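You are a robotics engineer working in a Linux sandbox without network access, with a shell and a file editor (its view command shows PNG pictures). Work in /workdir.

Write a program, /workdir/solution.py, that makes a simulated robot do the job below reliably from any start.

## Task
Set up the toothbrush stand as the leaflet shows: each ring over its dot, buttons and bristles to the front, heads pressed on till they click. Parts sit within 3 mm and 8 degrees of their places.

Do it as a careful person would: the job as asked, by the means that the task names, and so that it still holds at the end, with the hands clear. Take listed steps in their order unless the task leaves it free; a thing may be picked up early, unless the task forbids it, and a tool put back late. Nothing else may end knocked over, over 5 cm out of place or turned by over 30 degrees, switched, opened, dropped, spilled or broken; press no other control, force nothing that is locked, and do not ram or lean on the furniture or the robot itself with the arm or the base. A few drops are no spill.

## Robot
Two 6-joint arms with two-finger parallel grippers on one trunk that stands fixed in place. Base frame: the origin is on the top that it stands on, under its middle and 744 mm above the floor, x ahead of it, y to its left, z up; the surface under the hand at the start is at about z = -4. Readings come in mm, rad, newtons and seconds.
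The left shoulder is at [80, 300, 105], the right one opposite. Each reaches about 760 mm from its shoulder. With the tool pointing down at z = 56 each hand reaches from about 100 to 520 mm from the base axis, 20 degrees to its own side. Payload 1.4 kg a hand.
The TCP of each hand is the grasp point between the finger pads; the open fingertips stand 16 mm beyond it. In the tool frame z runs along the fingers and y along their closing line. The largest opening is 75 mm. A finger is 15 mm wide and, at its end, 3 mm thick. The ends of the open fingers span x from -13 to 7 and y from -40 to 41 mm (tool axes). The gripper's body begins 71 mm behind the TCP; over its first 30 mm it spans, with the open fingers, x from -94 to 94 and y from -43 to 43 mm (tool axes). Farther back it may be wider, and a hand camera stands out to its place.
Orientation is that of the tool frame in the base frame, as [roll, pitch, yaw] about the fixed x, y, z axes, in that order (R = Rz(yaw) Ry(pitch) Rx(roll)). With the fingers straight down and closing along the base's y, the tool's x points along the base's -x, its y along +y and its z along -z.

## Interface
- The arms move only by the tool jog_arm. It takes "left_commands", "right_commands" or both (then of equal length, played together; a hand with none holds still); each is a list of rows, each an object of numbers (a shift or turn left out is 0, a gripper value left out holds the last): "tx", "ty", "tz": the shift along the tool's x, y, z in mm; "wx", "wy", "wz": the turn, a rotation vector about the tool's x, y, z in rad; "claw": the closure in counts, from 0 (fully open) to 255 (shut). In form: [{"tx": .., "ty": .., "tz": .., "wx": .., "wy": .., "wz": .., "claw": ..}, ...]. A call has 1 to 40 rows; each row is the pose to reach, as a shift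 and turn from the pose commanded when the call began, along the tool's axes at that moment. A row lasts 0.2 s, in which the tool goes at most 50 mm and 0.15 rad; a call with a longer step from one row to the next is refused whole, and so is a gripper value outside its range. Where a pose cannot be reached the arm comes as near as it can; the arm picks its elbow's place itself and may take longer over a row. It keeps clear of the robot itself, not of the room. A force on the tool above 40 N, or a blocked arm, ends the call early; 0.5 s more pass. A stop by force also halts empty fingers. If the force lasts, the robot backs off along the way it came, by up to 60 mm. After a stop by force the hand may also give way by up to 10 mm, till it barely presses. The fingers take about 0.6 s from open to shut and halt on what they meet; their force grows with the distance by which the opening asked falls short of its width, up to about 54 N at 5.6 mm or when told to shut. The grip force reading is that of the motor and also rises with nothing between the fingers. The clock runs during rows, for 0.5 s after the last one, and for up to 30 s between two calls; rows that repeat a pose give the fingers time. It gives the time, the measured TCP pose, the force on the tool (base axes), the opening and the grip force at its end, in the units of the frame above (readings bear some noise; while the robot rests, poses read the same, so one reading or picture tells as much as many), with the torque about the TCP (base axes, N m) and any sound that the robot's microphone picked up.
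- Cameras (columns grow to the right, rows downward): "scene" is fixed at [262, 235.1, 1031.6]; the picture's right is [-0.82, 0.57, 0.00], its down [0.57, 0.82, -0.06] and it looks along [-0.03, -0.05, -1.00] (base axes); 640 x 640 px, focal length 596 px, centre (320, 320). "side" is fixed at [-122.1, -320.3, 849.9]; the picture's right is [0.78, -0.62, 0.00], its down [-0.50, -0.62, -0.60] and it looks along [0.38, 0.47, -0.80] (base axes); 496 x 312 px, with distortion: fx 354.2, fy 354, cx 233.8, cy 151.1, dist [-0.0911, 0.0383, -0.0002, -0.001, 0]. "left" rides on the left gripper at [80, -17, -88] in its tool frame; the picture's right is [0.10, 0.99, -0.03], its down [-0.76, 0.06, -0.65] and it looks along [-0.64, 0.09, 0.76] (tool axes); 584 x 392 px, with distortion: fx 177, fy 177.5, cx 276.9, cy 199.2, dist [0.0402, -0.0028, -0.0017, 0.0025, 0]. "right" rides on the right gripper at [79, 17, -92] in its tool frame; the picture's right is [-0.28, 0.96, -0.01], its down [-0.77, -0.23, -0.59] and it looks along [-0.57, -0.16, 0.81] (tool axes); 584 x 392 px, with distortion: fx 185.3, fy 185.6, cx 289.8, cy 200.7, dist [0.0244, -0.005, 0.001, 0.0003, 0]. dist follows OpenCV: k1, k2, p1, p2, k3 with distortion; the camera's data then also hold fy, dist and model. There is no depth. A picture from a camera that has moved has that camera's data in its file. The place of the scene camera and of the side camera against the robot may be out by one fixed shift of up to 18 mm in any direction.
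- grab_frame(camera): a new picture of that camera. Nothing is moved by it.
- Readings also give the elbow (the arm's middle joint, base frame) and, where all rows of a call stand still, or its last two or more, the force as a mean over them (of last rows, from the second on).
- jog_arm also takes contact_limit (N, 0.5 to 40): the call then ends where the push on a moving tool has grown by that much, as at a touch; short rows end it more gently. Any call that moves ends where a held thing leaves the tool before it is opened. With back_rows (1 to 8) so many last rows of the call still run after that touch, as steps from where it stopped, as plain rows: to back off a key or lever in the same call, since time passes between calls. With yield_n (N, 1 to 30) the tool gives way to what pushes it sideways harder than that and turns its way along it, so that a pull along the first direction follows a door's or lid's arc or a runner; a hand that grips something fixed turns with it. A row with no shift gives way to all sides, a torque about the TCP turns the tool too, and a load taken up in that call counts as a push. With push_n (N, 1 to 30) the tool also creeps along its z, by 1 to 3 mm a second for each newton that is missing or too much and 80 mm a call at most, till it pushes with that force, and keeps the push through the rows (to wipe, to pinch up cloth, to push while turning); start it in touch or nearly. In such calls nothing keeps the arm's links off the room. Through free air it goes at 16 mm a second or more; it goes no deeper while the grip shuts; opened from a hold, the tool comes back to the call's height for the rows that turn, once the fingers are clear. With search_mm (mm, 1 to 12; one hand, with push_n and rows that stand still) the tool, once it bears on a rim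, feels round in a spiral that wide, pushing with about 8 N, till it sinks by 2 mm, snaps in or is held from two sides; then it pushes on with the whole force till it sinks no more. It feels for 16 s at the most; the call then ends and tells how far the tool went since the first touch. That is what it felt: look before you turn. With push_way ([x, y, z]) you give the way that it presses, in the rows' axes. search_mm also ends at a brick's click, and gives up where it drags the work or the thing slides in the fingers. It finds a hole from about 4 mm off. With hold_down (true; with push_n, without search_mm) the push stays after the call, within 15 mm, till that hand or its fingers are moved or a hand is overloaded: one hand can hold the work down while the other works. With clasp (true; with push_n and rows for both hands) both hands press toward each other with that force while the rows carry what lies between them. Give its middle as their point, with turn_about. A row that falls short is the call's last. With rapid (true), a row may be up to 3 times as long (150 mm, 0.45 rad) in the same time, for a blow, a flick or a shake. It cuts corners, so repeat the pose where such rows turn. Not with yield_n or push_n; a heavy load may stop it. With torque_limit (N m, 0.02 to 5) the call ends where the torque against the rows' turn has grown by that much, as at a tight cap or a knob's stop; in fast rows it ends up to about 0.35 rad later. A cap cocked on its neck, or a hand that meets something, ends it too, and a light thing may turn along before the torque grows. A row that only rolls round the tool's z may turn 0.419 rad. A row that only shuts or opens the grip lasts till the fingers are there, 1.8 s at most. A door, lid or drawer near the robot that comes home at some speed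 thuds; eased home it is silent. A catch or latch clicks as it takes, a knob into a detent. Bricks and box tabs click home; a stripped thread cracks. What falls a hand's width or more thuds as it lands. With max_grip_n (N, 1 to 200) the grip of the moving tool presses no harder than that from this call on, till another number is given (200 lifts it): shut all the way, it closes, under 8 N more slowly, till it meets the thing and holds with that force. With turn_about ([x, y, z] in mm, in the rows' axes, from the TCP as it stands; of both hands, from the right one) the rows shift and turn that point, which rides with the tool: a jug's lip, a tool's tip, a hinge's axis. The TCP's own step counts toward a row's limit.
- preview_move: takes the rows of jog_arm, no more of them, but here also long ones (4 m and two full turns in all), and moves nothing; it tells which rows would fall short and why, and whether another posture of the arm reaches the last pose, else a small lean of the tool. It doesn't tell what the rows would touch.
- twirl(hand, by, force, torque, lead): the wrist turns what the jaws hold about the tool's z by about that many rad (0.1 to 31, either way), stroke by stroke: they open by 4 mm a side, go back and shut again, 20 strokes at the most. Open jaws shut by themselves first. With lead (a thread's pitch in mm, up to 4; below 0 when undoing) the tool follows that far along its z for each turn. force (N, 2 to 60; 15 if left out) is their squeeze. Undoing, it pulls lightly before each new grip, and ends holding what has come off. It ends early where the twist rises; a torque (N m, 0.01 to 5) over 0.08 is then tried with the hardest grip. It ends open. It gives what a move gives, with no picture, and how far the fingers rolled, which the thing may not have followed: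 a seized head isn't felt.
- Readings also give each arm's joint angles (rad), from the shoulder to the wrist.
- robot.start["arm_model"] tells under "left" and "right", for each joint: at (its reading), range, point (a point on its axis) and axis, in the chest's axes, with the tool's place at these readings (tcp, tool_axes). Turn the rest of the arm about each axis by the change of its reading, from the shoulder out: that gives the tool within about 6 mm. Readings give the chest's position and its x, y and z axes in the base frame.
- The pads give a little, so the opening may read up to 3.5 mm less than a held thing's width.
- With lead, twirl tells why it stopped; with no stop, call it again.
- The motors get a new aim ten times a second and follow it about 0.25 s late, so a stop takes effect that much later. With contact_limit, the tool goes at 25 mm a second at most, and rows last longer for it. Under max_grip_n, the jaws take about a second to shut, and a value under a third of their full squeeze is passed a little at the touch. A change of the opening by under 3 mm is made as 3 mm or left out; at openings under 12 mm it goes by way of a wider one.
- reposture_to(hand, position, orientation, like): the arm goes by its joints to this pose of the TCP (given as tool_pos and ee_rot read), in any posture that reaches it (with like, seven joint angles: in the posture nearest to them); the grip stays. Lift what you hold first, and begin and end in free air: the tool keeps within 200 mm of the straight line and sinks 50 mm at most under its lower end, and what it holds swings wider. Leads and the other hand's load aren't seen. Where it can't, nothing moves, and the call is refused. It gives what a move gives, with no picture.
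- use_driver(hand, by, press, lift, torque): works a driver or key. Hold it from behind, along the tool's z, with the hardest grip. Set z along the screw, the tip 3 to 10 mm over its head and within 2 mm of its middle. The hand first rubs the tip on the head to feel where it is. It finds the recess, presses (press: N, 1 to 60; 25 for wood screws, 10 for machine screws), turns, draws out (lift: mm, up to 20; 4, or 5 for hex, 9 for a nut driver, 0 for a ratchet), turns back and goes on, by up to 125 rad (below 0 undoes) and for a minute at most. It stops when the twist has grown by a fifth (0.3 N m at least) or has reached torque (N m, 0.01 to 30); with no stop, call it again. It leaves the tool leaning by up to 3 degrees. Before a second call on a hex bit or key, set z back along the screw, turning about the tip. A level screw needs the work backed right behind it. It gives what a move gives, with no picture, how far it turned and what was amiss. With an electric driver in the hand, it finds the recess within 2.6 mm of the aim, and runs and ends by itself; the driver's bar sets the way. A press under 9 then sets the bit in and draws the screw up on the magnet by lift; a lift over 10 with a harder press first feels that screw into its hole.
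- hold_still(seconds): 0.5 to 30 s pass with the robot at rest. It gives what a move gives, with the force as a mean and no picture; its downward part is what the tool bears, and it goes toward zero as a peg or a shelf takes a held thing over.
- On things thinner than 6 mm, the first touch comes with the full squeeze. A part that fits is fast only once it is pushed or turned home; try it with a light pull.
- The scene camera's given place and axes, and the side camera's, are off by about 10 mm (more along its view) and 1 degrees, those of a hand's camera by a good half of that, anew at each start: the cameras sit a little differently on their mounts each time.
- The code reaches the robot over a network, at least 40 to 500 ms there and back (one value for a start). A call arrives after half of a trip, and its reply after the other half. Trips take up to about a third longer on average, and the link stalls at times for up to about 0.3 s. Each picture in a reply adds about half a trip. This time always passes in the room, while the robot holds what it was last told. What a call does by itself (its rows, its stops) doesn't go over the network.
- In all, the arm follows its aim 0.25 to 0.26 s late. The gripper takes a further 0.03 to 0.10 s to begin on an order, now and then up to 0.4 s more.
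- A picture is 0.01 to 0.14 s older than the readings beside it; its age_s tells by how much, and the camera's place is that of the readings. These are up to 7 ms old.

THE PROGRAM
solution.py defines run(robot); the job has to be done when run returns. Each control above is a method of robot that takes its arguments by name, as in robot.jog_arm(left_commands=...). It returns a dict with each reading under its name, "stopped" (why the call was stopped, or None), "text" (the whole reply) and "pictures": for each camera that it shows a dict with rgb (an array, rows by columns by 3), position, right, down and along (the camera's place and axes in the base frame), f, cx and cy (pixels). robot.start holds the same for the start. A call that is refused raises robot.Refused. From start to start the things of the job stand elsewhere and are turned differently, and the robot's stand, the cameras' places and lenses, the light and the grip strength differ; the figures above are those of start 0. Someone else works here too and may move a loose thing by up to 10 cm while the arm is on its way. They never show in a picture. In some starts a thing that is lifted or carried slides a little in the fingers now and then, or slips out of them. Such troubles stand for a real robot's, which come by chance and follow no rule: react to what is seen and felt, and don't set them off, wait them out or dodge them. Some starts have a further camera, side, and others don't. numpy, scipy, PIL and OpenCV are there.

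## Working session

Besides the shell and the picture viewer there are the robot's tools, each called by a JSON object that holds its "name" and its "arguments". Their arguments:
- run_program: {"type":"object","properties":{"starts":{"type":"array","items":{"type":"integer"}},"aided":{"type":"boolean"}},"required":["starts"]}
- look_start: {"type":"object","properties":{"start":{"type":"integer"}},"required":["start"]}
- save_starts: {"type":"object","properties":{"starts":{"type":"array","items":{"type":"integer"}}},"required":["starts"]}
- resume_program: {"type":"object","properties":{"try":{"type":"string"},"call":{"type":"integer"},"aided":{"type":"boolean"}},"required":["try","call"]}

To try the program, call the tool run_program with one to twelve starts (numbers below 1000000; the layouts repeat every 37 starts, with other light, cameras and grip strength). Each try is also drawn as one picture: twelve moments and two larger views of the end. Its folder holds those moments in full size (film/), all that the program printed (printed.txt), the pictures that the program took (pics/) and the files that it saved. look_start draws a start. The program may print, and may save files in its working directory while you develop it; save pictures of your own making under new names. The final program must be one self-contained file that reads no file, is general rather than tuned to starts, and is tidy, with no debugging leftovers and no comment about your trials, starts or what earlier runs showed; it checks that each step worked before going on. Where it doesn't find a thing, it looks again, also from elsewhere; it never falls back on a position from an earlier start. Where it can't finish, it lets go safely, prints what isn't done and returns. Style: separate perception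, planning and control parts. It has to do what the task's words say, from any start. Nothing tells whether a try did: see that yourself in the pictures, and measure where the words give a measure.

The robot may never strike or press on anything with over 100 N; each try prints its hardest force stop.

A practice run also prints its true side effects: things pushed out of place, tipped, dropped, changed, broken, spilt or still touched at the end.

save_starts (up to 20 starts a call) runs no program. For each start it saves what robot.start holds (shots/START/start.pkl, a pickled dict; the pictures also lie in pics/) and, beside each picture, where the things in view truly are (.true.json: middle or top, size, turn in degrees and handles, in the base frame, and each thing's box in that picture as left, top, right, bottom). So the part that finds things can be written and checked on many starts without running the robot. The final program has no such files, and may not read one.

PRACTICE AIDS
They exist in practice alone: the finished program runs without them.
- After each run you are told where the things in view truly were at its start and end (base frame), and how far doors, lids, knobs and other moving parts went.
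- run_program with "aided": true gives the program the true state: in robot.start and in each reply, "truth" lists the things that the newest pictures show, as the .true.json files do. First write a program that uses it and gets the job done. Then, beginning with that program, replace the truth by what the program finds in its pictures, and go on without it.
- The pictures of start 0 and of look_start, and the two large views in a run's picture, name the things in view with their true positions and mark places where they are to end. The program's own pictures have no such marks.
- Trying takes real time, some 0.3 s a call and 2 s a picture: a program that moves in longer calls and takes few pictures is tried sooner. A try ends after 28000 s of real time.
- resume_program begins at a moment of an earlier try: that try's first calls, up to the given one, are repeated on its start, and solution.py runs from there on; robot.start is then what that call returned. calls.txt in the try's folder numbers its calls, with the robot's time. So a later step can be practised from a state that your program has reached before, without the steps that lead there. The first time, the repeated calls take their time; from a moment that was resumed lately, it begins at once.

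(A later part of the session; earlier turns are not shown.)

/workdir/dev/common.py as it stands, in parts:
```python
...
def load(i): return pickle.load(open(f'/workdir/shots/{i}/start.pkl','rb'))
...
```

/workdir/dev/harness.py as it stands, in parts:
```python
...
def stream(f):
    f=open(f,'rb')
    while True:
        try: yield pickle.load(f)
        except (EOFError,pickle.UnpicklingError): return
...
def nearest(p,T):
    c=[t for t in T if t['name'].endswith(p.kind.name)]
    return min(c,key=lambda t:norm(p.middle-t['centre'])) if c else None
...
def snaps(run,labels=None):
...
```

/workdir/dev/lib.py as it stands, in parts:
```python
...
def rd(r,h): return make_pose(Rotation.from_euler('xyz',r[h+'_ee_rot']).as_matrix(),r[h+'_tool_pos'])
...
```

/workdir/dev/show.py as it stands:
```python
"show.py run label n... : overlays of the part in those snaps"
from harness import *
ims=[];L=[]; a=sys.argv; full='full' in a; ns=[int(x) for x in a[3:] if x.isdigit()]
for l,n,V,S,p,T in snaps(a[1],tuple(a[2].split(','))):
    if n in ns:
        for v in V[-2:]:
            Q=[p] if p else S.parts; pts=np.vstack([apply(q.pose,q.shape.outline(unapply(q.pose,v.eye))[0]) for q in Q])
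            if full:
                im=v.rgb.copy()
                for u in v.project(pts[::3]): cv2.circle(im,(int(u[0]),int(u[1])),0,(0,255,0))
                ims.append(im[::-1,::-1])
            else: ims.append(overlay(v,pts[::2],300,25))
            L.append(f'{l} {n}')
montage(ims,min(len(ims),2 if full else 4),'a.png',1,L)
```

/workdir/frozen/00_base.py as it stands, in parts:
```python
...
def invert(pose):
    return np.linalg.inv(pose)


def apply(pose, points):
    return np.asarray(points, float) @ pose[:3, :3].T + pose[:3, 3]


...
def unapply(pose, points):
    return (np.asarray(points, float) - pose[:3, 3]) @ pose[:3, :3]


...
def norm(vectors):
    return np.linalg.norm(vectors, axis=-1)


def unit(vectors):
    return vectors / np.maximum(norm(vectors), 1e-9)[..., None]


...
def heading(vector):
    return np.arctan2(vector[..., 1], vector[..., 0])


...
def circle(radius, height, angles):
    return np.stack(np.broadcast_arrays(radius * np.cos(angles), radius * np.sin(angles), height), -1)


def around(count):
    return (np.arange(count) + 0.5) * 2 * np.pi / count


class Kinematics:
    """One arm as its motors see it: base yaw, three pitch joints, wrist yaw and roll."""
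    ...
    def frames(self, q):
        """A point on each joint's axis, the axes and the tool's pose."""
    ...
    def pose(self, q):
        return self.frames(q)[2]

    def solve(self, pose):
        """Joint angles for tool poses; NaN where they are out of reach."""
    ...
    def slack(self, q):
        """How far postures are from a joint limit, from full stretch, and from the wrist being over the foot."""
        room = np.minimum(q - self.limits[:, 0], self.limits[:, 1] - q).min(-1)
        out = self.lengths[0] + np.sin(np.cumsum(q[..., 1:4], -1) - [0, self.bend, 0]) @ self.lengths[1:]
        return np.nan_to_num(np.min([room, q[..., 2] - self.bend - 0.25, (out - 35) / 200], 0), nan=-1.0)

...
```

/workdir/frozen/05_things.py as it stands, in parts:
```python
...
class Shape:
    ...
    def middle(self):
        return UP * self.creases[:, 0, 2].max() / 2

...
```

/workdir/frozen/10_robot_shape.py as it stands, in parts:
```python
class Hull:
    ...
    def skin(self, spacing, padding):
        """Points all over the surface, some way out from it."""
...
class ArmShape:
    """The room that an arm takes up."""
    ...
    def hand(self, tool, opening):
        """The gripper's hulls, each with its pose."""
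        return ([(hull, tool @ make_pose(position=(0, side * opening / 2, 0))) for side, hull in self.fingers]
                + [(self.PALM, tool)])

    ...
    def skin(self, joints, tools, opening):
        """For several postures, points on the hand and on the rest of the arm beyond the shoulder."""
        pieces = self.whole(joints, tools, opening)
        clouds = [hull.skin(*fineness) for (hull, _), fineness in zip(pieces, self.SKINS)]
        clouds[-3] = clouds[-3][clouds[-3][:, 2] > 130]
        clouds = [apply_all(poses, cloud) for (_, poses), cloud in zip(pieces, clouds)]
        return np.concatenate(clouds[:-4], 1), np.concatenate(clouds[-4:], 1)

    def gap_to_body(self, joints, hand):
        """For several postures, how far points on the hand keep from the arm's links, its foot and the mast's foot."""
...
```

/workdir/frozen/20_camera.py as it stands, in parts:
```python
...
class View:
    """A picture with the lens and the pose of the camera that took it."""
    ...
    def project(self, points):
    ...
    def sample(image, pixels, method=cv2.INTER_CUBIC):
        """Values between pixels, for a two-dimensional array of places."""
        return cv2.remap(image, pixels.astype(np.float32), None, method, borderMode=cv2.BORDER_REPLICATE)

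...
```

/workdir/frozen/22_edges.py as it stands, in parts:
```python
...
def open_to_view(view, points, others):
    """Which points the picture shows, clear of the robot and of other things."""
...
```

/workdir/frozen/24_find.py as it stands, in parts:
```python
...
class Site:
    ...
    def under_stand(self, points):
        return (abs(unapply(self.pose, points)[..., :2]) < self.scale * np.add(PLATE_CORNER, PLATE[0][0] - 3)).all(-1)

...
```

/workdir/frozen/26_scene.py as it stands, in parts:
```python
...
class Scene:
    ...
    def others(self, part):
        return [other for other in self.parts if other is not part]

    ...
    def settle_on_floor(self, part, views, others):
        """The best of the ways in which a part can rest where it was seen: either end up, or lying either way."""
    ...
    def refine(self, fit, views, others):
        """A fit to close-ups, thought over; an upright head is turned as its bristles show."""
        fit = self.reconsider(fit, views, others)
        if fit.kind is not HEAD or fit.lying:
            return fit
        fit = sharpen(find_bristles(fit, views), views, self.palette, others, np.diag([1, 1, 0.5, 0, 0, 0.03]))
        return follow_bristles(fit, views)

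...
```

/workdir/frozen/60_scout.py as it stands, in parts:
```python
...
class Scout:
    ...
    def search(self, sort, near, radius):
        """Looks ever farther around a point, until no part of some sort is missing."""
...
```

```bash
cd /workdir && cat > dev/drops.py <<'E'
"drops.py RUN...: for each drop, where it landed and how long the recovery took"
from harness import *
import re,glob
for d in sorted(sum([glob.glob('/workdir/runs/'+a) for a in sys.argv[1:]],[])):
    run=d.split('/')[-1]; L=[l for l in open(d+'/log.txt') if l[0].isdigit()]; site=next(snaps(run))[3].site
    for i,l in enumerate(L):
        if 'PRINT' in l and ('INJECTED' in l or 'held thing' in l):
            n=int(l.split()[0]); kind=l.split()[3]; j=next((k for k in range(i+1,len(L)) if ' plan ' in L[k] or 'PRINT' in L[k] and 'slipped' not in L[k]),len(L)-1)
            f=[x for x in L[i:j] if 'found' in x and kind in x]; o=''
            if f:
                m=re.search(r'\[([-\d ]+)\] (.*)',f[-1]); p=np.array(m[1].split(),float); o=f"{p.astype(int)} st{unapply(site.pose,p)[:2].round().astype(int)} {m[2]}"
            print(run,n,kind,'+%d'%(int(L[j].split()[0])-n),o,'|',' '.join(L[j].split()[5:9]))
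E
python dev/drops.py '027_*'
```

```text
027_start11 286 ring +73 [184 296  11] st[  64 -214] y0 t0 s0.98 {d[-1.9  0.1  2.3] t0} | left 3.18 True
027_start11 370 ring +13 [228 319  12] st[  20 -236] y0 t0 s0.90 {d[-2.5  0.2  2.8] t0} | left 2.69 True
027_start11 394 ring +13 [336 205  12] st[ -86 -120] y0 t0 s0.94 {d[-1.4  0.9  2.8] t0} | left 2.78 True
027_start11 418 ring +13 [257 306  12] st[  -9 -222] y0 t0 s0.80 {d[-2.2 -0.1  2.9] t0} | left 2.47 True
027_start11 442 ring +13 [268 295  11] st[ -20 -211] y0 t0 s0.79 {d[-2.6  0.2  2. ] t0} | left 2.77 True
027_start11 495 ring +13 [411 143  11] st[-160  -57] y0 t0 s0.76 {d[-0.7  1.2  2.4] t180} | the part cannot be
027_start11 586 head +21 [ 347 -215   42] st[-90 300] y-162 t0 s0.90 {d[0.9 0.1 0.7] dy1 t0} | left 5.58 True
027_start11 827 cup +14 [344 221  45] st[ -95 -136] y0 t0 s0.90 {d[-1.  -0.7  1.6] t0} | left 0.97 True
027_start11 851 cup +17 [ 391 -161   44] st[-135  247] y0 t0 s0.67 {d[-0.3 -0.7  1.1] t0} | left 2.57 True
027_start11 883 cup +13 [352 112  31] st[-101  -27] y-150 t86 s0.75 {d[-2.9  0.   3.3] t86} | left 6.66 False
027_start11 910 cup +2  | the left arm was
027_start11 912 cup +13 [344 133  30] st[-93 -48] y-150 t86 s0.82 {d[-1.5 -0.   2.2] t86} | left 9.68 False
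027_start11 960 cup +14 [369 183  31] st[-119  -97] y-174 t85 s0.88 {d[-2.2  1.   3.2] t86} | left 3.52 True
027_start14 95 handle +13 [331 375  80] st[ -91 -211] y-80 t0 s0.62 {d[ 0.9  0.3 -1.8] dy-1 t0} | left 0.52 True
027_start14 183 handle +30 [254 164  98] st[-13   0] y-169 t0 s0.64 {d[ 2.4 -0.4 -0.6] dy-1 t0} | left 1.22 True
027_start14 484 head +15 [302  56  41] st[-60 108] y178 t0 s0.76 {d[ 2.9 -1.3 -0.6] dy0 t0} | left 9.92 False
027_start14 511 head +13 [370  60  13] st[-128  105] y179 t91 s0.84 {d[ 2.5 -0.4 -0.2] dy91 t91} | left 12.49 False
027_start14 579 head +274 [189 253  14] st[ 52 -90] y6 t92 s0.07 {d[ -61.2   33.1 -178.4] dy-174 t1} | the part is not
027_start14 1221 cover +13 [260 -62  17] st[-17 226] y-150 t91 s0.90 {d[ 1.4  0.4 -0.4] t89} | right 2.50 True
027_start4 257 ring +13 [389 252  18] st[ -92 -215] y164 t91 s0.78 {d[-0.8  1.2  1.4] t90} | left 3.24 True
027_start4 362 head +17 [ 263 -224   42] st[-42 275] y-143 t0 s0.86 {d[0.7 1.1 0.4] dy1 t0} | right 3.72 True
027_start4 787 cup +13 [411   0  45] st[-153   30] y0 t0 s0.80 {d[-0.5 -0.4  0.8] t0} | left 1.39 True
027_start50 233 ring +13 [ 356 -157    5] st[-109 -192] y0 t0 s0.96 {d[-0.3  0.5  2.1] t0} | right 2.48 True
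027_start50 430 head +13 [ 300 -476    8] st[-90 132] y-104 t89 s0.76 {d[-1.2 -0.2  2. ] dy89 t92} | the part cannot be
027_start7 96 handle +13 [306 466  82] st[-104 -313] y-125 t0 s0.65 {d[-0.2  0.7 -0.2] dy-0 t0} | left 0.60 True
027_start7 155 handle +13 [185 522  19] st[  12 -380] y-159 t91 s0.86 {d[-1.4 -1.9  1.2] dy100 t91} | left 11.84 False
027_start7 478 head +19 [ 285 -144   43] st[-24 293] y-87 t0 s0.75 {d[0.1 2.  1.5] dy1 t0} | right 6.06 False
027_start7 536 head +15 [ 231 -153   44] st[ 30 296] y130 t0 s0.76 {d[ 0.7 -1.3  1.6] dy-0 t0} | left 3.66 True
027_start7 752 cover +13 [ 223 -111   18] st[ 34 254] y126 t90 s0.78 {d[0.2 0.2 1.5] t90} | left 3.59 True
027_start7 815 cover +17 [ 423 -100   20] st[-166  262] y0 t0 s0.75 {d[ 0.5 -0.1 -0.1] t0} | right 2.14 True
027_start7 846 cover +13 [288 -55  19] st[-36 204] y40 t90 s0.67 {d[0.6 0.2 1.7] t90} | left 2.76 True
027_start7 1017 cover +13 [443 -42  19] st[-191  206] y131 t90 s0.70 {d[ 0.5 -0.9  1.8] t90} | right 2.65 True
027_start8 98 handle +34 [326 133  77] st[ -32 -282] y83 t0 s0.14 {d[-73.8 -15.7  -1.4] dy118 t0} | the white handle is
027_start8 252 handle +33 [505  68  15] st[-218 -242] y-28 t91 s0.89 {d[3.  0.4 1.2] dy-91 t91} | left 9.60 True
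027_start8 499 ring +13 [375   6   8] st[ -97 -163] y0 t0 s0.85 {d[-0.5  1.3  0.5] t0} | right 2.66 True
027_start8 630 head +13 [ 191 -435   39] st[ 25 299] y-118 t0 s0.65 {d[-2.9  4.1  0. ] dy-1 t0} | right 6.24 False
027_start8 728 head +13 [ 325 -235   40] st[-80  82] y167 t0 s0.73 {d[0.1 1.7 0.5] dy-1 t0} | right 3.74 True
027_start8 870 head +13 [309  84  11] st[ -21 -232] y-147 t90 s0.72 {d[1.9 0.3 0.6] dy-88 t92} | left 10.57 False
027_start8 1115 cup +13 [ 392 -174   41] st[-139   13] y0 t0 s0.86 {d[-2.8  1.1  0.2] t0} | right 0.97 True
027_start8 1140 cup +13 [ 453 -310   43] st[-217  139] y9 t51 s0.82 {d[-3.7 -0.1  0.8] t51} | right 6.67 False
027_start8 1209 cup +14 [ 312 -275   27] st[-73 124] y-100 t87 s0.84 {d[-3.6  2.2  2. ] t86} | right 4.07 True
027_start8 1290 cup +37 [45 93 17] st[ 241 -205] y105 t85 s0.68 {d[3.6 2.3 0. ] t86} | left 11.33 False
027_start8 1376 cup +15 [168  81  18] st[ 118 -210] y90 t86 s0.64 {d[1.6 2.2 0.9] t86} | left 2.18 True
```

```bash
cd /workdir && awk '$1>=880 && $1<=1016' runs/027_start8/log.txt | cut -c1-210 | grep -v "examine\|watch" | head -70; cat dev/trace.py | head -20; python dev/trace.py 027_start8 | awk '$1>=925 && $1<=1000' | cut -c1-170 | head -30
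```

```text
883    found white head [309  84  11] y-147 t90 s0.72 {d[1.9 0.3 0.6] dy-88 t92}
883 plan white head (right) left 10.57 False
890 at grip white head [309  85  11] y-147 t90 s0.73 {d[1.6 0.8 0.7] dy-88 t92} 1.15 [0.  0.1 0.2]
891 gripped 13.00 14.54 [-0.3 -0.1  0.5]
892 lifted None white head [308  84  33] y-147 t89 s0.73 {d[ 0.4  1.1 -0.1] dy-88 t92} 13.00
895    lower 8.00 [-0.46 -0.65  1.54] [ 0.3 -0.7  0.6]
896    lower 2.50 [-0.18 -0.16 -0.93] [ 0.3 -1.1  1.4]
897    lower -0.50 [-0.2  -0.06  0.38] [ 0.5 -1.2  0.6]
903    found white head [275  87  11] y-118 t89 s0.78 {d[0.8 2.  1.1] dy-88 t92}
903 plan white head (right) left 7.54 False
913 at grip white head [275  86  11] y-118 t89 s0.73 {d[0.8 1.4 1.2] dy-88 t92} 3.56 [-0.3  1.8  2.5]
914 gripped 12.80 14.54 [-0.9  1.3  2.9]
915 lifted None white head [272  85  35] y-116 t89 s0.73 {d[-1.3 -0.6  0.8] dy-85 t92} 12.80
919    lower 8.00 [-0.35 -0.58 -1.63] [-0.1 -0.5  1.1]
921    lower 2.50 [ 0.71  0.31 -0.64] [ 0.7 -1.4 -1. ]
922    lower -0.50 [ 2.   -2.6   2.34] [-0.1  0.3  1. ]
928    found white head [276  84  38] y176 t0 s0.64 {d[ 4.   0.4 -0.6] dy0 t0}
928 plan white head (right) right 2.83 True
933 PRINT white head (right): the white head seems to have been moved
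937    found white head [274  86  39] y175 t0 s0.54 {d[2.3 2.1 0.2] dy-1 t0}
941    found white head [273  86  39] y175 t0 s0.77 {d[ 1.   2.1 -0.2] dy-1 t0}
941 plan white head (right) right 3.30 True
949 at grip white head [274  86  39] y175 t0 s0.73 {d[ 1.5  1.9 -0.1] dy-1 t0} 4.13 [ 0.  -1.9 -0.1]
950 gripped 13.10 14.78 [-0.6 -1.   0.2]
951 lifted None white head [275  86  63] y175 t0 s0.73 {d[ 1.8  1.9 -0.1] dy-1 t1} 13.10
954 in hand white head [ 261 -199  224] y172 t3 s0.72 {d[-1.4  3.3  0.5] dy-1 t1} 1.00 False False
954 hover white head [ 259 -199  223] y172 t1 s0.73 {d[-2.7  2.6  0.4] dy-1 t1} 13.10
954    target 0.91 0.70 [1.79 0.67 0.21] 1.74
955    lower 19.00 [-0.63 -0.89 -1.87] [ 0.2 -0.9  0.3]
960    lower 13.50 [-0.05  0.1   0.33] [ 0.6  0.  -1.2]
961    lower 9.00 [0.85 0.23 1.76] [0.3 0.7 0.7]
962    lower 4.25 [0.93 0.5  0.1 ] [0.  1.4 1.5]
963    lower -0.50 [1.48 1.51 1.15] [ 1.  -0.6  1.6]
964 down white head [ 262 -197  198] y172 t1 s0.73 {d[-2.2  2.6 -0.1] dy0 t1}
965    press 3.00 [-0.3 -0.3  3. ] [ 0.12  1.41 -0.18] False
966    press 6.00 [1.4 0.4 4.9] [-0.47  0.25 -0.66] False
967    press 9.00 [0.5 0.5 6.8] [-0.95 -1.15 -2.59] False
968    press 12.00 [ 1.2  1.6 10. ] [-2.17 -2.26 -2.89] False
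969    press 15.00 [ 0.6  0.4 11.4] [-1.08 -2.06 -3.86] False
970    press 18.00 [-0.3  0.8 15.2] [-0.2  -1.86 -4.53] False
972 PRINT white head (right): the right arm was stopped: row 1 (row 1: the arm would meet the robot's body; short by 7.0 mm and 0.035 rad)
977    lower 18.00 [46.58 29.37 97.64] [-2.4 -7.5 17.2]
981 HEARD thud None
989 stand
989    stand 0.66 [ 0.81 -0.03  0.55]
993    found white head [274  89  39] y155 t0 s0.14 {d[110.7  71.8  32. ] dy-65 t98}
999    found white head [271  88  39] y-115 t0 s0.18 {d[108.   70.9  31.9] dy25 t98}
999 PRINT white head (right): the white head is not where it should be
1003 search [284.  93.  13.]
1007 search [284.  93.  13.]
1007    guess white head [165  18   8] y114 t99 s0.72 {d[2.  1.  0.5] dy-106 t98}
1011    found white head [165  16  10] y120 t104 s0.73 {d[ 2.5 -1.3  2.9] dy-100 t98}
1015    found white head [167  16   3] y119 t89 s0.61 {d[ 3.9 -1.3 -3.8] dy-101 t98}
1015 PRINT white head (right): the part cannot be gripped where it is
"prints when things moved (aided runs): trace.py run [first last]"
from harness import *
it=stream(f'/workdir/runs/{sys.argv[1]}/calls.pkl'); s=next(it); known=[]; a,b=(map(int,sys.argv[2:4]) if len(sys.argv)>2 else (0,0)); last=s
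for i,(n,k,r) in enumerate(it,1):
    if 'left_tool_pos' in r: last=r
    h='left' if 'left_commands' in k or 'left' in k.values() else 'right'; tcp=np.array(last[h+'_tool_pos']); out=''; T=[t for t in r.get('truth') or [] if 'yaw' in t]; free=list(known); new=[]
    for t in T:
        m=[o for o in free if o['name']==t['name'] and norm(np.subtract(o['centre'],t['centre']))<(0.5 if a<=i<=b else 2.5) and abs(wrap(np.radians(o['yaw']-t['yaw'])))<.1]
        if m: free.remove(m[0])
        else: new.append(t)
    for t in new:
        m=[o for o in free if o['name']==t['name']]; cnt=sum(o['name']==t['name'] for o in known)
        if not m or (i<80 and cnt<{'handle':3,'head':3,'cover':3,'cup':2,'ring':1,'stand':1}.get(t['name'].split()[-1],9)): known.append(dict(t)); continue
        o=min(m,key=lambda o:norm(np.subtract(o['centre'],t['centre'])))
        if a<=i<=b or norm(tcp-t['centre'])>45: out+=f" | {t['name'].split()[-1]} {np.int_(o['centre'])}->{np.int_(t['centre'])} y{o['yaw']:.0f}->{t['yaw']:.0f} t{t['tilt']}"
        o.update(t)
    if out or a<=i<=b: print(i,n[:4],h[0],len(k.get(h+'_commands',[])),last['t'],tcp.round(1),last[h+'_wrist_force'],last[h+'_gripper_width'],out,r.get('heard') or '',r.get('stopped') or '')
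973 jog_ r 13 2548.4 [ 258.9 -206.2  187. ] [-1.0, 1.3, -2.7] 13.1  | handle [ 262 -201   96]->[ 261 -203  107] y-93->-93 t1  
974 jog_ r 40 2566.1 [331.7 106.4 146.4] [4.2, -1.2, 6.5] 13.2  | handle [ 261 -203  107]->[368 110  75] y-93->-96 t27 | cup [ 390 -190   41]->[ 395 -175   41] y-130->-91
975 jog_ r 4 2567.7 [312.9 101.3 145.8] [3.3, 0.2, 8.0] 13.2  | handle [368 110  75]->[349 108  75] y-96->-96 t27  
977 jog_ r 37 2580.1 [313.9 105.8 138. ] [-2.4, -7.5, 17.2] 13.2  | handle [349 108  75]->[351 113  75] y-96->-94 t27  
978 jog_ r 40 2588.9 [289.8  91.5 155.6] [0.2, -0.6, 0.4] 13.2  | handle [351 113  75]->[315  98  77] y-94->-97 t20  
979 jog_ r 6 2590.9 [284.5  88.3 156.8] [0.4, -1.6, 0.4] 13.2  | handle [315  98  77]->[307  94  78] y-97->-97 t19  
980 jog_ r 3 2592.5 [274.2  82.5 147.7] [-1.2, -0.6, 0.2] 33.1  | handle [307  94  78]->[288  82  71] y-97->-95 t35  
981 jog_ r 7 2594.8 [257.4  65.1 157.9] [1.5, 0.6, 1.6] 33.2  | handle [288  82  71]->[251  58  14] y-95->-65 t91 | ring [260  74 113]->[200  36  12] y-118->-64 t90 | hea
```

```bash
cd /workdir && python dev/trace.py 027_start8 964 973 | cut -c1-200; grep -n "def gap_to_body" -A22 src/10_robot_shape.py; grep -n "^class ArmCalibration" -A62 src/20_camera.py; for r in runs/02[567]_*; do grep -a "press.*True" $r/log.txt | awk '{if($1>p+3) printf "%d ",$3; p=$1}'; echo -n "| "; done
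```

```text
97 jog_ r 40 229.9 [285.6 -38.  161.9] [-0.1, 1.9, -0.5] 8.0  | handle [325 154  92]->[282 -32  96] y30->81 t3  INJECTED drop
99 jog_ r 17 235.2 [322.3 149.1 138.4] [-2.9, -3.5, 0.0] 7.9  | handle [282 -32  96]->[320 127  76] y81->147 t24  
101 jog_ r 25 243.2 [325.8 144.9 147.6] [2.1, 1.3, 0.7] 7.9  | handle [320 127  76]->[319 139  81] y147->141 t10  
103 jog_ r 8 247.9 [322.8 146.2 145.2] [0.7, 0.6, 0.0] 7.8  | handle [319 139  81]->[317 140  79] y141->141 t11  
106 jog_ r 4 253.2 [325.8 148.6 145.9] [1.0, 0.4, 0.9] 7.9  | handle [317 140  79]->[320 141  80] y141->140 t12  
109 jog_ r 8 259.0 [326.4 152.6 141.9] [-1.2, 0.6, 2.0] 7.9  | handle [320 141  80]->[320 143  78] y140->138 t15  
110 jog_ r 8 261.4 [326.5 147.7 142.1] [-1.8, -1.7, -0.1] 7.9  | handle [320 143  78]->[321 136  78] y138->139 t16  
111 jog_ r 3 262.9 [326.7 148.1 143.4] [-0.4, -0.4, -0.8] 39.8  | handle [321 136  78]->[333 199  23] y139->179 t104  
251 jog_ l 28 698.6 [381.  128.3  74.4] [-1.5, 0.5, -0.7] 0.0  | handle [328 201  51]->[502  68  14] y-174->153 t91 | ring [373  79   7]->[501  13   7] y94->136 t0  INJECTED drop
314 jog_ l 3 901.4 [501.5  71.2  16.8] [-3.6, 0.4, -0.4] 23.0  | ring [501  13   7]->[506  10   7] y136->133 t0  
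465 jog_ r 12 1259.9 [311.3  59.9  54. ] [0.7, 0.5, 0.3] 34.6  | ring [312  77   7]->[362  -7   7] y-124->-125 t0  
498 jog_ r 24 1354.9 [347.2 -46.6 223.3] [0.8, 0.5, -0.1] 0.0  | ring [363  -8  21]->[375   5   7] y-126->-124 t0  INJECTED drop
629 jog_ r 28 1661.0 [ 372.8 -495.5   67.1] [-2.4, 0.8, -1.0] 0.0  | head [ 334 -466   63]->[ 369 -494   10] y-139->-129 t92  INJECTED drop
727 jog_ r 24 1919.8 [ 295.5 -186.7  217.1] [-0.2, 0.5, -1.1] 0.0  | head [ 246 -435   63]->[ 325 -237   39] y-93->-102 t0  INJECTED drop
768 jog_ r 2 2018.0 [ 262.9 -154.9  166.1] [0.1, 1.1, 16.2] 13.4  | handle [ 271 -147   96]->[ 268 -148   96] y-97->-97 t2 snap 
773 jog_ r 2 2024.2 [ 268.4 -150.2  169.5] [-0.6, 0.3, 5.2] 13.4  | handle [ 268 -148   96]->[ 271 -146   96] y-97->-97 t0  
869 jog_ l 40 2285.6 [310.1  86.5  72. ] [0.5, -0.3, 0.6] 0.0  | head [275  83  36]->[307  84  10] y60->31 t92  INJECTED drop
964 grab r 0 2535.5 [ 263.8 -202.1  181. ] [1.0, -0.6, 1.6] 13.1  | handle [ 262 -201   96]->[ 264 -201   96] y-93->-93 t1 | ring [276 -93 147]->[277 -92 147] y177->178 t0 | handle [276 -93  96]->[276
965 jog_ r 2 2537.1 [ 262.8 -203.2  179.4] [-0.3, -0.3, 3.0] 13.1  | handle [ 264 -201   96]->[ 263 -201   96] y-93->-93 t0 | ring [ 264 -201  147]->[ 263 -201  147] y-118->-118 t0 | head [ 264 -200  
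966 jog_ r 2 2538.3 [ 261.8 -204.7  177.8] [1.4, 0.4, 4.9] 13.1  | ring [ 263 -201  147]->[ 262 -202  147] y-118->-118 t0 | head [ 263 -200  196]->[ 263 -201  195] y-98->-98 t1  
967 jog_ r 2 2539.5 [ 260.9 -206.3  175.1] [0.5, 0.5, 6.8] 13.1  | handle [ 263 -201   96]->[ 262 -201   96] y-93->-93 t1 | ring [ 262 -202  147]->[ 261 -202  147] y-118->-118 t1 | head [ 263 -201  19
968 jog_ r 2 2540.7 [ 259.4 -207.6  174. ] [1.2, 1.6, 10.0] 13.1  | handle [ 262 -201   96]->[ 262 -202   96] y-93->-93 t1 | ring [ 261 -202  147]->[ 260 -203  147] y-118->-118 t1 | head [ 261 -202  1
969 jog_ r 2 2541.9 [ 260.1 -207.6  172.2] [0.6, 0.4, 11.4] 13.1  | handle [ 262 -202   96]->[ 263 -202   96] y-93->-93 t1 | ring [ 260 -203  147]->[ 262 -203  147] y-118->-118 t1 | head [ 260 -203  1
970 jog_ r 2 2543.0 [ 260.5 -207.4  170.7] [-0.3, 0.8, 15.2] 13.1  | handle [ 263 -202   96]->[ 263 -201   96] y-93->-93 t0 | ring [ 262 -203  147]->[ 263 -202  147] y-118->-118 t0 | head [ 261 -202  
971 jog_ r 2 2544.0 [ 260.4 -207.6  170.5] [-0.4, 1.1, 15.9] 13.1   
972 repo r 0 2545.0 [ 260.4 -207.4  170.7] [-0.4, 0.9, 14.8] 13.1   
973 jog_ r 13 2548.4 [ 258.9 -206.2  187. ] [-1.0, 1.3, -2.7] 13.1  | handle [ 263 -201   96]->[ 261 -203  107] y-93->-93 t1 | ring [ 263 -202  147]->[ 260 -204  158] y-118->-118 t1 | head [ 262 -202 
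974 jog_ r 40 2566.1 [331.7 106.4 146.4] [4.2, -1.2, 6.5] 13.2  | handle [ 261 -203  107]->[368 110  75] y-93->-96 t27 | cup [ 390 -190   41]->[ 395 -175   41] y-130->-91 t0  
975 jog_ r 4 2567.7 [312.9 101.3 145.8] [3.3, 0.2, 8.0] 13.2  | handle [368 110  75]->[349 108  75] y-96->-96 t27  
977 jog_ r 37 2580.1 [313.9 105.8 138. ] [-2.4, -7.5, 17.2] 13.2  | handle [349 108  75]->[351 113  75] y-96->-94 t27  
978 jog_ r 40 2588.9 [289.8  91.5 155.6] [0.2, -0.6, 0.4] 13.2  | handle [351 113  75]->[315  98  77] y-94->-97 t20  
979 jog_ r 6 2590.9 [284.5  88.3 156.8] [0.4, -1.6, 0.4] 13.2  | handle [315  98  77]->[307  94  78] y-97->-97 t19  
980 jog_ r 3 2592.5 [274.2  82.5 147.7] [-1.2, -0.6, 0.2] 33.1  | handle [307  94  78]->[288  82  71] y-97->-95 t35  
981 jog_ r 7 2594.8 [257.4  65.1 157.9] [1.5, 0.6, 1.6] 33.2  | handle [288  82  71]->[251  58  14] y-95->-65 t91 | ring [260  74 113]->[200  36  12] y-118->-64 t90 | head [243  65 155]->[163  17   7]
1114 jog_ r 34 3000.1 [ 424.8 -293.4  154.6] [-1.5, -0.1, -0.4] 0.0  | cup [ 355 -312   55]->[ 457 -310   42] y-165->-162 t51  INJECTED drop
1139 jog_ r 26 3079.8 [ 394.1 -161.9  177.5] [-1.1, -0.3, -1.6] 0.5  | cup [ 395 -175   54]->[ 460 -138   26] y-91->-60 t86  INJECTED drop
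1168 jog_ r 6 3167.4 [285.4  78.7  52.5] [-1.3, -1.2, -1.0] 50.8  | handle [251  58  14]->[254  53  14] y-65->-61 t91 | ring [200  36  12]->[203  30  12] y-64->115 t90 | head [163  17   7]->[164  13  
1170 jog_ r 12 3172.7 [281.3  76.3 102.5] [-1.6, -3.9, -1.9] 65.8  | cup [249  82  37]->[250 125  26] y125->102 t86  
1188 jog_ r 35 3224.7 [ 383.  -273.3   42.7] [-0.1, 0.1, 0.1] 51.6  | head [164  13   6]->[163  18   6] y-34->-38 t99  
1208 jog_ r 40 3270.8 [ 331.6 -294.2   75. ] [0.4, 0.6, -0.2] 31.4  | cup [ 378 -247   39]->[ 322 -274   26] y-2->-27 t86  stopped in row 15 (right hand): the held thing left the tool; the commanded p
1211 jog_ r 3 3277.1 [ 381.4 -268.6   39.3] [0.8, -0.5, 0.4] 66.2  | cup [ 322 -274   26]->[ 316 -275   26] y-27->-16 t86  
1212 jog_ r 25 3283.0 [ 382.9 -295.5  117.8] [-1.9, 0.7, -1.2] 66.2  | cup [ 316 -275   26]->[ 316 -277   25] y-16->-9 t86  
1266 jog_ r 38 3428.7 [261.3  66.6  58. ] [-1.3, -1.9, -0.5] 47.8  | head [163  18   6]->[164  18   7] y-38->-31 t100  
1267 jog_ r 6 3430.7 [260.4  69.   55. ] [-0.1, 0.3, 1.9] 47.8  | head [164  18   7]->[163  18   6] y-31->-38 t99  
1268 jog_ r 6 3432.7 [260.8  66.7  55.7] [-0.6, -1.1, 0.7] 47.8  | head [163  18   6]->[164  18   7] y-38->-31 t100  
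1269 jog_ r 3 3434.2 [261.1  65.5  56.2] [-1.2, -1.5, -0.2] 65.8  | head [164  18   7]->[163  18   6] y-31->-38 t99  
1270 jog_ r 11 3437.3 [262.2  63.1 112.3] [-2.0, -1.1, -0.6] 65.8  | cup [259  80  40]->[285 116  26] y71->90 t86  
1289 jog_ l 40 3503.1 [251.9   4.2 117.5] [-0.9, 1.0, -0.1] 0.8  | cup [285 119  39]->[41 91 17] y86->-169 t86  INJECTED drop
1375 jog_ l 38 3659.6 [110.   99.1 136.5] [-1.0, 0.3, -2.0] 0.0  | cup [43 90 31]->[166  79  17] y-170->3 t86  INJECTED drop
1395 jog_ l 11 3718.7 [173.4 121.9   7.6] [-0.5, 1.0, 0.4] 66.0  | handle [254  53  14]->[255  50  14] y-61->-63 t91 | cup [166  79  17]->[166  66  21] y3->63 t79 | head [163  18   6]->[165  14   6] y
1396 jog_ l 4 3720.3 [178.  122.5   9.5] [0.2, -0.1, -0.2] 66.0  | cup [166  66  21]->[165  66  20] y63->54 t80  
1398 jog_ l 5 3723.9 [174.9 121.8   7.7] [0.4, 0.0, 0.3] 66.0  | cup [165  66  20]->[157  67  19] y54->1 t82  
1399 jog_ l 4 3725.5 [175.6 120.7  10.2] [-1.0, 0.0, -0.8] 66.0  | cup [157  67  19]->[150  72  17] y1->-24 t86  
76:    def gap_to_body(self, joints, hand):
77-        """For several postures, how far points on the hand keep from the arm's links, its foot and the mast's foot."""
78-        ends, _, tools = self.kinematics.frames(joints)
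79-        ends, points = np.float32(ends[:, None]), apply_all(tools, hand)
80-        gaps = []
81-        for centre, size in ((self.kinematics.base * [1, 1, 0], (22, 89, 18)), (0, (30, 30, 100))):
82-            gaps.append(norm(np.maximum(abs(points - np.float32(centre)) - np.float32(size), 0)).min(1) - 20)
83-        for k in (1, 2):
84-            offsets, link = points - ends[:, :, k], ends[:, :, k + 1] - ends[:, :, k]
85-            shares = np.clip((offsets * link).sum(2) / (link ** 2).sum(2), 0, 1)
86-            gaps.append(norm(offsets - shares[..., None] * link).min(1) - max(self.LINK_WIDTHS[k - 1]))
87-        return np.min(gaps, 0)
92:class ArmCalibration:
93-    """Where an arm's fingers and camera truly are for given joint readings.
94-
95-    The values are the joints' offsets, their sag per N m, their backlash, the error of the
96-    camera's mount and that of the arm's foot. Readings are taken to be about right in the home pose.
97-    """
98-
99-    EXPECTED = np.r_[np.zeros(6), 1e-3 * np.array([0, 1.0, 1.4, 4, 15, 0, -2.7, -0.6, -0.5, -0.5, -1.1, -1.2]),
100-                     np.zeros(10), -0.017, 0]
101-    SPREAD = np.r_[1e-3 * np.array([7, 9, 11, 40, 35, 50, 0.01, 0.4, 1, 3, 6, 1, 0.7, 0.3, 0.3, 0.4, 0.6, 0.5]),
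102-                   6, 6, 11, 0.012, 0.012, 0.012, 2, 2, 1.5, 0.003, 0.005, 0.001]
103-    SCATTER = 1e-3 * np.array([1.2, 0.6, 0.7, 1.2, 1.2, 1.2])
104-    HOME = (338, 0, 18)
105-    REST_PULL = 1e-3 * np.array([0, -1, 1, -2, 0, 0])
106-
107-    def __init__(self, kinematics, mount):
108-        self.kinematics = kinematics
109-        self.stated_mount = mount
110-        self.values = self.EXPECTED.copy()
111-        self.levelling = np.eye(4)
112-        self.home = kinematics.solve(make_pose(rot_y(np.pi), kinematics.base + self.HOME))
113-        points, axes, tool = kinematics.frames(self.home)
114-        self.home_slopes = np.cross(axes, tool[:3, 3] - points).T
115-
116-    @property
117-    def mount(self):
118-        return self.stated_mount @ make_pose(rot_exp(self.values[21:24]), self.values[18:21])
119-
120-    @property
121-    def sag(self):
122-        return self.values[6:12]
123-
124-    @property
125-    def foot(self):
126-        read, true = self.kinematics.pose([self.home, self.home + self.values[:6]])[:, :3, 3]
127-        tilt = turned_about(self.kinematics.base, self.values[27:30])
128-        return self.levelling @ shifted(tilt, self.values[24:27] + read - true)
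129-
130-    def joint_terms(self, posture):
131-        side = np.clip((posture.pull - self.REST_PULL) / 0.004, -1, 1)
132-        return np.hstack([np.eye(6), np.diag(self.kinematics.gravity(posture.joints)), np.diag(side)])
133-
134-    def true_joints(self, posture):
135-        return posture.joints + self.joint_terms(posture) @ self.values[:18]
136-
137-    def tool_at(self, joints):
138-        return self.foot @ self.kinematics.pose(joints)
139-
140-    def joints_for(self, tool):
141-        return self.kinematics.solve(invert(self.foot) @ tool)
142-
143-    def motor_joints(self, joints):
144-        return joints - self.values[:6]
145-
146-    def slack(self, joints):
147-        return self.kinematics.slack(self.motor_joints(joints)) - 0.015
148-
149-    def camera_with_slopes(self, posture, scatter):
150-        """The camera's pose, and its shift and turn per calibration value and per joint."""
151-        points, axes, flange = self.kinematics.frames(self.true_joints(posture) + scatter)
152-        camera = self.foot @ flange @ self.mount
153-        eye, rotation = camera[:3, 3], camera[:3, :3]
154-        by_joint = np.vstack([np.cross(axes, eye - points).T, axes.T])
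21 21 21 | 21 21 21 | 21 21 24 | 21 21 | 24 21 18 | 21 21 24 | 21 21 21 | 21 21 | | 21 24 24 | 24 21 | 21 21 21 | 21 21 | 21 21 | 21 21 24 | 24 24 | 24 21 24 | 21 24 | 
```

```bash
cd /workdir/dev && cat > t90.py <<'E'
from harness import *
import glob
for d in sorted(glob.glob('../runs/02[67]_*')):
    it=stream(d+'/calls.pkl'); st=next(it); ns={int(l.split()[0]) for l in open(d+'/log.txt') if ' press 3.00' in l and 'False' in l}; o=''
    for i,(n,k,r) in enumerate(it,1):
        if i in ns:
            h='left' if 'left_commands' in k else 'right'; K=Kinematics(st,h); sh=ArmShape(K,invert(rd(st,h))@View(h,st['pictures'][h]).pose); q=K.solve(rd(r,h)); pts,ax,fl=K.frames(q); tq=1e-3*np.cross(ax,fl[:3,3]-pts)@UP
            Q=q-np.array([0,18,33])[:,None]*tq/Arm.STIFFNESS; T=K.pose(Q); hand,_=sh.skin(Q,T,13); o+=f' | {h[0]} {(sh.gap_to_body(Q,unapply(T[0],hand[0,::5]))-17).round()} {K.slack(Q)}'
    print(d[8:],o)
E
python t90.py
```

```text
026_start2  | r [57. 57. 55.] [0.52 0.35 0.21] | r [60. 60. 58.] [0.25 0.17 0.1 ] | r [57. 56. 54.] [0.32 0.23 0.16]
026_start4  | r [59. 59. 56.] [0.6  0.43 0.29] | r [61. 61. 58.] [0.57 0.43 0.3 ]
026_start50 
026_start56  | r [60. 59. 56.] [0.58 0.41 0.27] | r [57. 54. 51.] [0.38 0.27 0.18] | r [61. 59. 57.] [0.24 0.17 0.11]
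026_start7  | r [55. 55. 53.] [0.55 0.38 0.24] | r [57. 57. 56.] [0.32 0.23 0.15]
026_start9  | r [56. 55. 53.] [0.44 0.29 0.17] | r [58. 58. 57.] [0.66 0.48 0.32] | r [57. 56. 54.] [0.33 0.24 0.16]
027_start11  | r [55. 55. 54.] [0.63 0.43 0.26] | l [63. 49.  9.] [0.85 0.68 0.45]
027_start14  | l [ 24.  -0. -15.] [0.39 0.24 0.12] | r [59. 57. 50.] [0.49 0.33 0.17]
027_start4  | r [59. 56. 52.] [0.35 0.23 0.13] | r [60. 60. 58.] [0.63 0.47 0.33] | r [63. 63. 49.] [0.48 0.36 0.27]
027_start50  | r [54. 51. 42.] [0.19 0.14 0.1 ] | r [50. 40. 34.] [0.16 0.09 0.04]
027_start7  | l [ 39.   1. -17.] [0.59 0.4  0.23] | l [58. 57. 56.] [0.27 0.19 0.13] | l [58. 44. 30.] [0.26 0.16 0.08]
027_start8  | r [56. 55. 54.] [0.33 0.26 0.19] | r [56. 30.  8.] [0.49 0.35 0.23] | r [ 26. -16. -38.] [0.53 0.43 0.24]
```

```bash
cd /workdir && awk '$1>=755 && $1<=960' runs/027_start7/log.txt | cut -c1-150 | grep -v "examine\|watch\|lower\|in hand\|search\|guess\|stand" | head -60; cd dev; python show.py 027_start7 examine 765 859 1030 | tail -1
```

```text
761    found blue cover [ 223 -111   19] y-54 t90 s0.78 {d[ 0.5 -0.2  1.9] t90}
765    found blue cover [ 223 -111   18] y126 t90 s0.78 {d[0.2 0.2 1.5] t90}
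765 plan blue cover (left) left 3.59 True
775 at grip blue cover [ 223 -111   19] y126 t90 s0.85 {d[0.3 0.1 1.6] t90} 2.72 [-0.1  0.3  0.4]
776 gripped 22.10 22.92 [0.9 0.  2. ]
777 lifted None blue cover [ 223 -109   26] y105 t89 s0.85 {d[-0.4 -0.4  1.6] t89} 22.10
780 hover blue cover [237 201 258] y-10 t2 s0.85 {d[-0.6 -1.8 -0.1] t2} 22.10
780    target 0.89 0.47 [ 0.96 -0.05 -0.53] 0.81
789 down blue cover [239 201 218] y-10 t0 s0.85 {d[-1.3 -2.   0.3] t0}
796    found blue cover [237 202 218] y-10 t0 s0.85 {d[0.2 0.1 0.5] t0}
796 verify blue cover (left) [ 0.56 -1.15  0.28] 0.00
802    found blue cover [ 344 -239   11] y0 t0 s0.61 {d[ 1.5  0.6 -0.3] t0}
802 plan blue cover (middle) right 1.89 True
811 at grip blue cover [ 344 -240   11] y0 t0 s0.77 {d[ 1.3  0.3 -0.2] t0} 0.28 [-0.3 -0.4  0.4]
812 gripped 22.70 22.92 [-0.3  0.   0.8]
813 lifted None blue cover [ 346 -239   26] y-0 t0 s0.77 {d[-0.6 -1.   0.1] t0} 22.70
814 HEARD None INJECTED drop
815 PRINT blue cover (middle): the right arm was stopped: INJECTED drop
828    found blue cover [287 -55  18] y-139 t90 s0.82 {d[0.2 0.5 1.2] t90}
832    found blue cover [ 423 -100   20] y0 t0 s0.75 {d[ 0.5 -0.1 -0.1] t0}
832 plan blue cover (middle) right 2.14 True
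842 at grip blue cover [ 422 -100   20] y0 t0 s0.89 {d[ 0.5  0.  -0.1] t0} 0.77 [ 1.3 -0.3 -0.3]
843 gripped 22.70 22.92 [ 1.3 -0.2  0.5]
844 lifted None blue cover [ 420 -101   33] y0 t1 s0.89 {d[-0.9 -0.5 -0.1] t1} 22.70
845 HEARD None INJECTED drop
846 PRINT blue cover (middle): the right arm was stopped: INJECTED drop
855    found blue cover [418   2  18] y-48 t89 s0.81 {d[ 0.2 -0.7  0.8] t89}
859    found blue cover [288 -55  19] y40 t90 s0.67 {d[0.6 0.2 1.7] t90}
859 plan blue cover (middle) left 2.76 True
872 at grip blue cover [287 -55  19] y40 t90 s0.84 {d[0.4 0.4 1.6] t90} 1.56 [-1.5  2.9 -1.1]
873 gripped 22.70 22.92 [-1.3  2.5 -0.5]
874 lifted None blue cover [287 -54  29] y86 t91 s0.84 {d[0.3 0.2 1.6] t90} 22.70
877 hover blue cover [244 145 260] y-17 t0 s0.84 {d[-1.2 -1.8 -1.2] t179} 22.70
877    target 0.65 0.22 [-1.4  -0.61 -0.32] -1.30
888 jam blue cover [241 142 242] y-17 t0 s0.84 {d[-0.5 -1.1 -0.7] t179}
898 jam blue cover [240 145 242] y-17 t0 s0.84 {d[-1.2 -1.4 -0.9] t179}
908 jam blue cover [244 143 242] y-17 t0 s0.84 {d[-1.4 -0.6 -0.7] t179}
918 jam blue cover [241 147 242] y-17 t0 s0.84 {d[-0.5 -1.  -1. ] t179}
930 jam blue cover [240 142 242] y-17 t0 s0.84 {d[-0.9 -1.  -0.9] t180}
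941 jam blue cover [238 147 242] y-17 t0 s0.84 {d[ 0.  -0.7 -1. ] t179}
951 jam blue cover [246 144 242] y-17 t0 s0.84 {d[-0.5 -1.1 -0.9] t179}
953 PRINT blue cover (middle): the blue cover does not go down
```

View /workdir/pics/a.png

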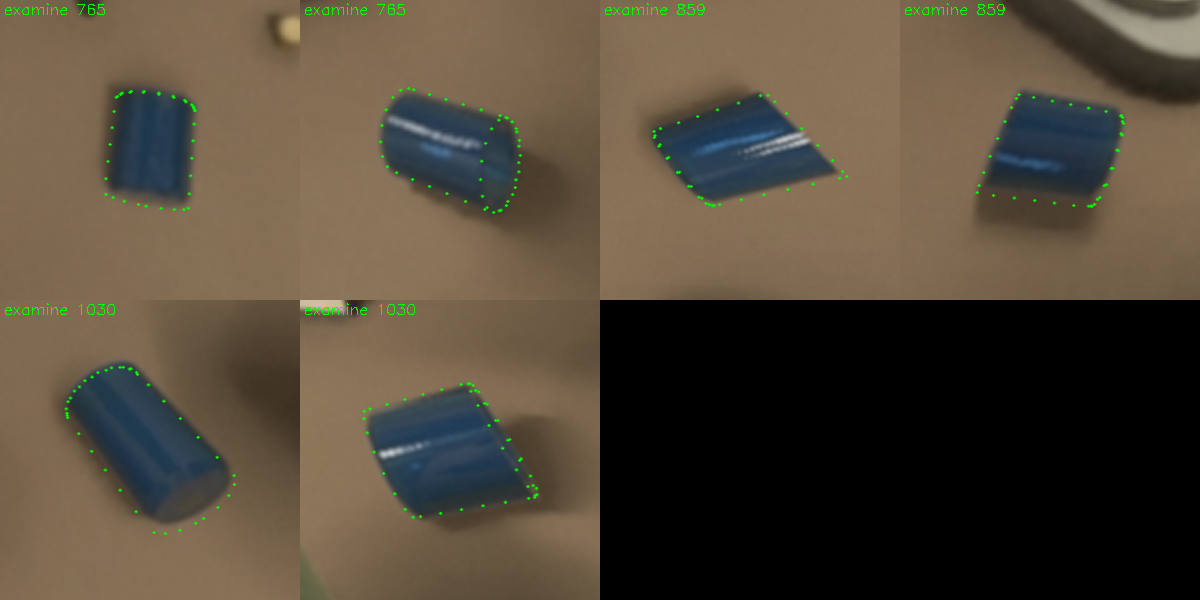

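```bash
cd /workdir/dev && sed -n 8,62p ../src/21_colour.py; grep -n "def open_to_view" -A10 ../src/22_edges.py; cat > t91.py <<'E'
from harness import *
import glob
D=[]
for d in sorted(glob.glob('../runs/02[4567]_*')):
    for l,n,V,S,p,T in snaps(d[8:],'examine'):
        if p.kind is COVER and not S.site.under_stand(p.middle):
            t=nearest(p,T)
            if not t or norm(p.middle-t['centre'])>12: continue
            f=S.refine(S.settle_on_floor(p,V,S.parts),V,S.others(p)); 
            if f.lying or t['tilt']>20 or len(D)%3==0 or np.random.rand()<.3:
                for v in V: del v.levels
                D.append((d[8:],n,V,S.palette,f,t))
pickle.dump(D,open('/tmp/cov.pkl','wb')); print(len(D))
E
python t91.py
```

```text
    """Colours as log red over green, log blue over green, and a tenth of the log brightness."""
    red, green, blue = np.moveaxis(np.log(np.asarray(rgb, np.float32) + 3), -1, 0)
    return np.stack([red - green, blue - green, 0.1 * green], -1)


class Palette:
    """The colours of the scene as tints against white; the grey fingers tell each camera's white."""

    DOT_COLOURS = ("pink", "teal", "yellow")
    STRESS = np.array([1, 1, 2.5], np.float32)
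    FINGER = (0.07, -0.08, -0.137)
    USUAL = {"pink": (0.52, 0.18, -0.05), "teal": (-0.8, 0.02, -0.04), "yellow": (0.15, -1.0, -0.01),
             "blue": (-0.3, 0.24, -0.09), "mint": (-0.12, -0.17, -0.05), "white": (0.04, -0.04, -0.02),
             "dark": (0.04, -0.04, -0.17), "board": (0.2, -0.15, -0.05), "table": (0.13, -0.3, -0.01)}

    def __init__(self, views, shapes):
        self.colours = {name: np.array(value, np.float32) for name, value in self.USUAL.items()}
        self.white = {}
        for hand in HANDS:
            greys = []
            for view in (view for view in views if view.name == hand):
                fingers = shapes[hand].hand(view.tool, view.opening)[:6]
                mask = view.outline_mask([apply(pose, hull.rim) for hull, pose in fingers])
                greys.append(np.median(tint(view.rgb[ndimage.binary_erosion(mask, iterations=8)]), 0))
            self.white[hand] = (np.median(greys, 0) - self.FINGER).astype(np.float32)

    def balance(self, view):
        view.tints = tint(cv2.GaussianBlur(view.rgb, (0, 0), 0.6)) - self.white[view.name]

    def likeness(self, name, tints):
        """From 0 to 1: how much nearer tints are to one colour than to any other."""
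        own = self.colours[name]
        rivals = np.array([value for other, value in self.colours.items() if other != name])
        gaps = own - rivals
        leads = (tints @ gaps.T - ((own + rivals) / 2 * gaps).sum(1)) / (gaps ** 2).sum(1)
        return np.clip(0.5 + 2.5 * leads.min(-1), 0, 1)

    def name_dots(self, steps):
        """The colours of the stand's dots, going by the steps in tint from the plate to them; none if they do not fit."""
        def agreement(names):
            usual = np.array([self.USUAL[name] for name in names]) - self.USUAL["white"]
            return ((steps * unit(usual)).sum(1) / (norm(steps) + 0.08)).min()

        names = max(itertools.permutations(self.DOT_COLOURS), key=agreement)
        return list(names) if agreement(names) > 0.5 else None

    def contrast(self, name, inside, outside):
        """From 0 to 1: how well the step from a background to a patch leads toward a colour.

        The colour may be seen in plain light, or in shade and tinged by the board.
        """
        step, best = (inside - outside) * self.STRESS, 0
        for light in (0, self.colours["board"] * np.float32([0.6, 0.6, 0.7])):
            way = (self.colours[name] + light - outside) * self.STRESS
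            length = (way ** 2).sum(-1) + 0.003
28:def open_to_view(view, points, others):
29-    """Which points the picture shows, clear of the robot and of other things."""
30-    seen = view.shows(view.project(points)) & (unapply(view.pose, points)[..., 2] > 20)
31-    for other in others:
32-        if seen.any():
33-            seen[seen] = ~other.hides(view.eye, points[seen])
34-    return seen
35-
36-
37-@dataclass
38-class Fit:
50
```

```bash
cd /workdir/dev && cat > t92.py <<'E'
from harness import *
D=pickle.load(open('/tmp/cov.pkl','rb')); ims=[];L=[]
def cue(part,v):
    disc=np.vstack([circle(r,0,around(10)) for r in (3,6,8.5)])
    ends=[apply(part.pose,part.shape.scale*(disc+h*UP)) for h in (0,27.8)]
    ok=open_to_view(v,ends[0],[])&open_to_view(v,ends[1],[])
    t=[v.sample(v.tints,v.project(e))@[-1,1,0] for e in ends]
    return unit(v.eye-part.middle)@part.pose[:3,2],(t[1]-t[0])[ok].mean() if ok.any() else 0
for r,n,V,pal,f,t in D:
    print(r,n,f.middle.round(),'ax%4.0f z%.0f'%(np.degrees(heading(f.pose[:3,2])),f.pose[2,2]),t['yaw'],t['tilt'],' '.join('(%.2f %.2f)'%cue(f,v) for v in V[-2:]))
E
python t92.py
```

```text
Traceback (most recent call last):
  File "/workdir/dev/t92.py", line 10, in <module>
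    print(r,n,f.middle.round(),'ax%4.0f z%.0f'%(np.degrees(heading(f.pose[:3,2])),f.pose[2,2]),t['yaw'],t['tilt'],' '.join('(%.2f %.2f)'%cue(f,v) for v in V[-2:]))
                                                                                                                  ~~~~~~~~^^^^^^^^^^^^^^^^^^^^^^^^^^^^^^^^^^^^^^^^
  File "/workdir/dev/t92.py", line 10, in <genexpr>
    print(r,n,f.middle.round(),'ax%4.0f z%.0f'%(np.degrees(heading(f.pose[:3,2])),f.pose[2,2]),t['yaw'],t['tilt'],' '.join('(%.2f %.2f)'%cue(f,v) for v in V[-2:]))
                                                                                                                                         ~~~^^^^^
  File "/workdir/dev/t92.py", line 7, in cue
    t=[v.sample(v.tints,v.project(e))@[-1,1,0] for e in ends]
       ~~~~~~~~^^^^^^^^^^^^^^^^^^^^^^
  File "/workdir/src/20_camera.py", line 62, in sample
    return cv2.remap(image, pixels.astype(np.float32), None, method, borderMode=cv2.BORDER_REPLICATE)
           ~~~~~~~~~^^^^^^^^^^^^^^^^^^^^^^^^^^^^^^^^^^^^^^^^^^^^^^^^^^^^^^^^^^^^^^^^^^^^^^^^^^^^^^^^^
cv2.error: OpenCV(4.12.0) /io/opencv/modules/imgproc/src/imgwarp.cpp:1821: error: (-215:Assertion failed) ((map1.type() == CV_32FC2 || map1.type() == CV_16SC2) && map2.empty()) || (map1.type() == CV_32FC1 && map2.type() == CV_32FC1) in function 'remap'
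```

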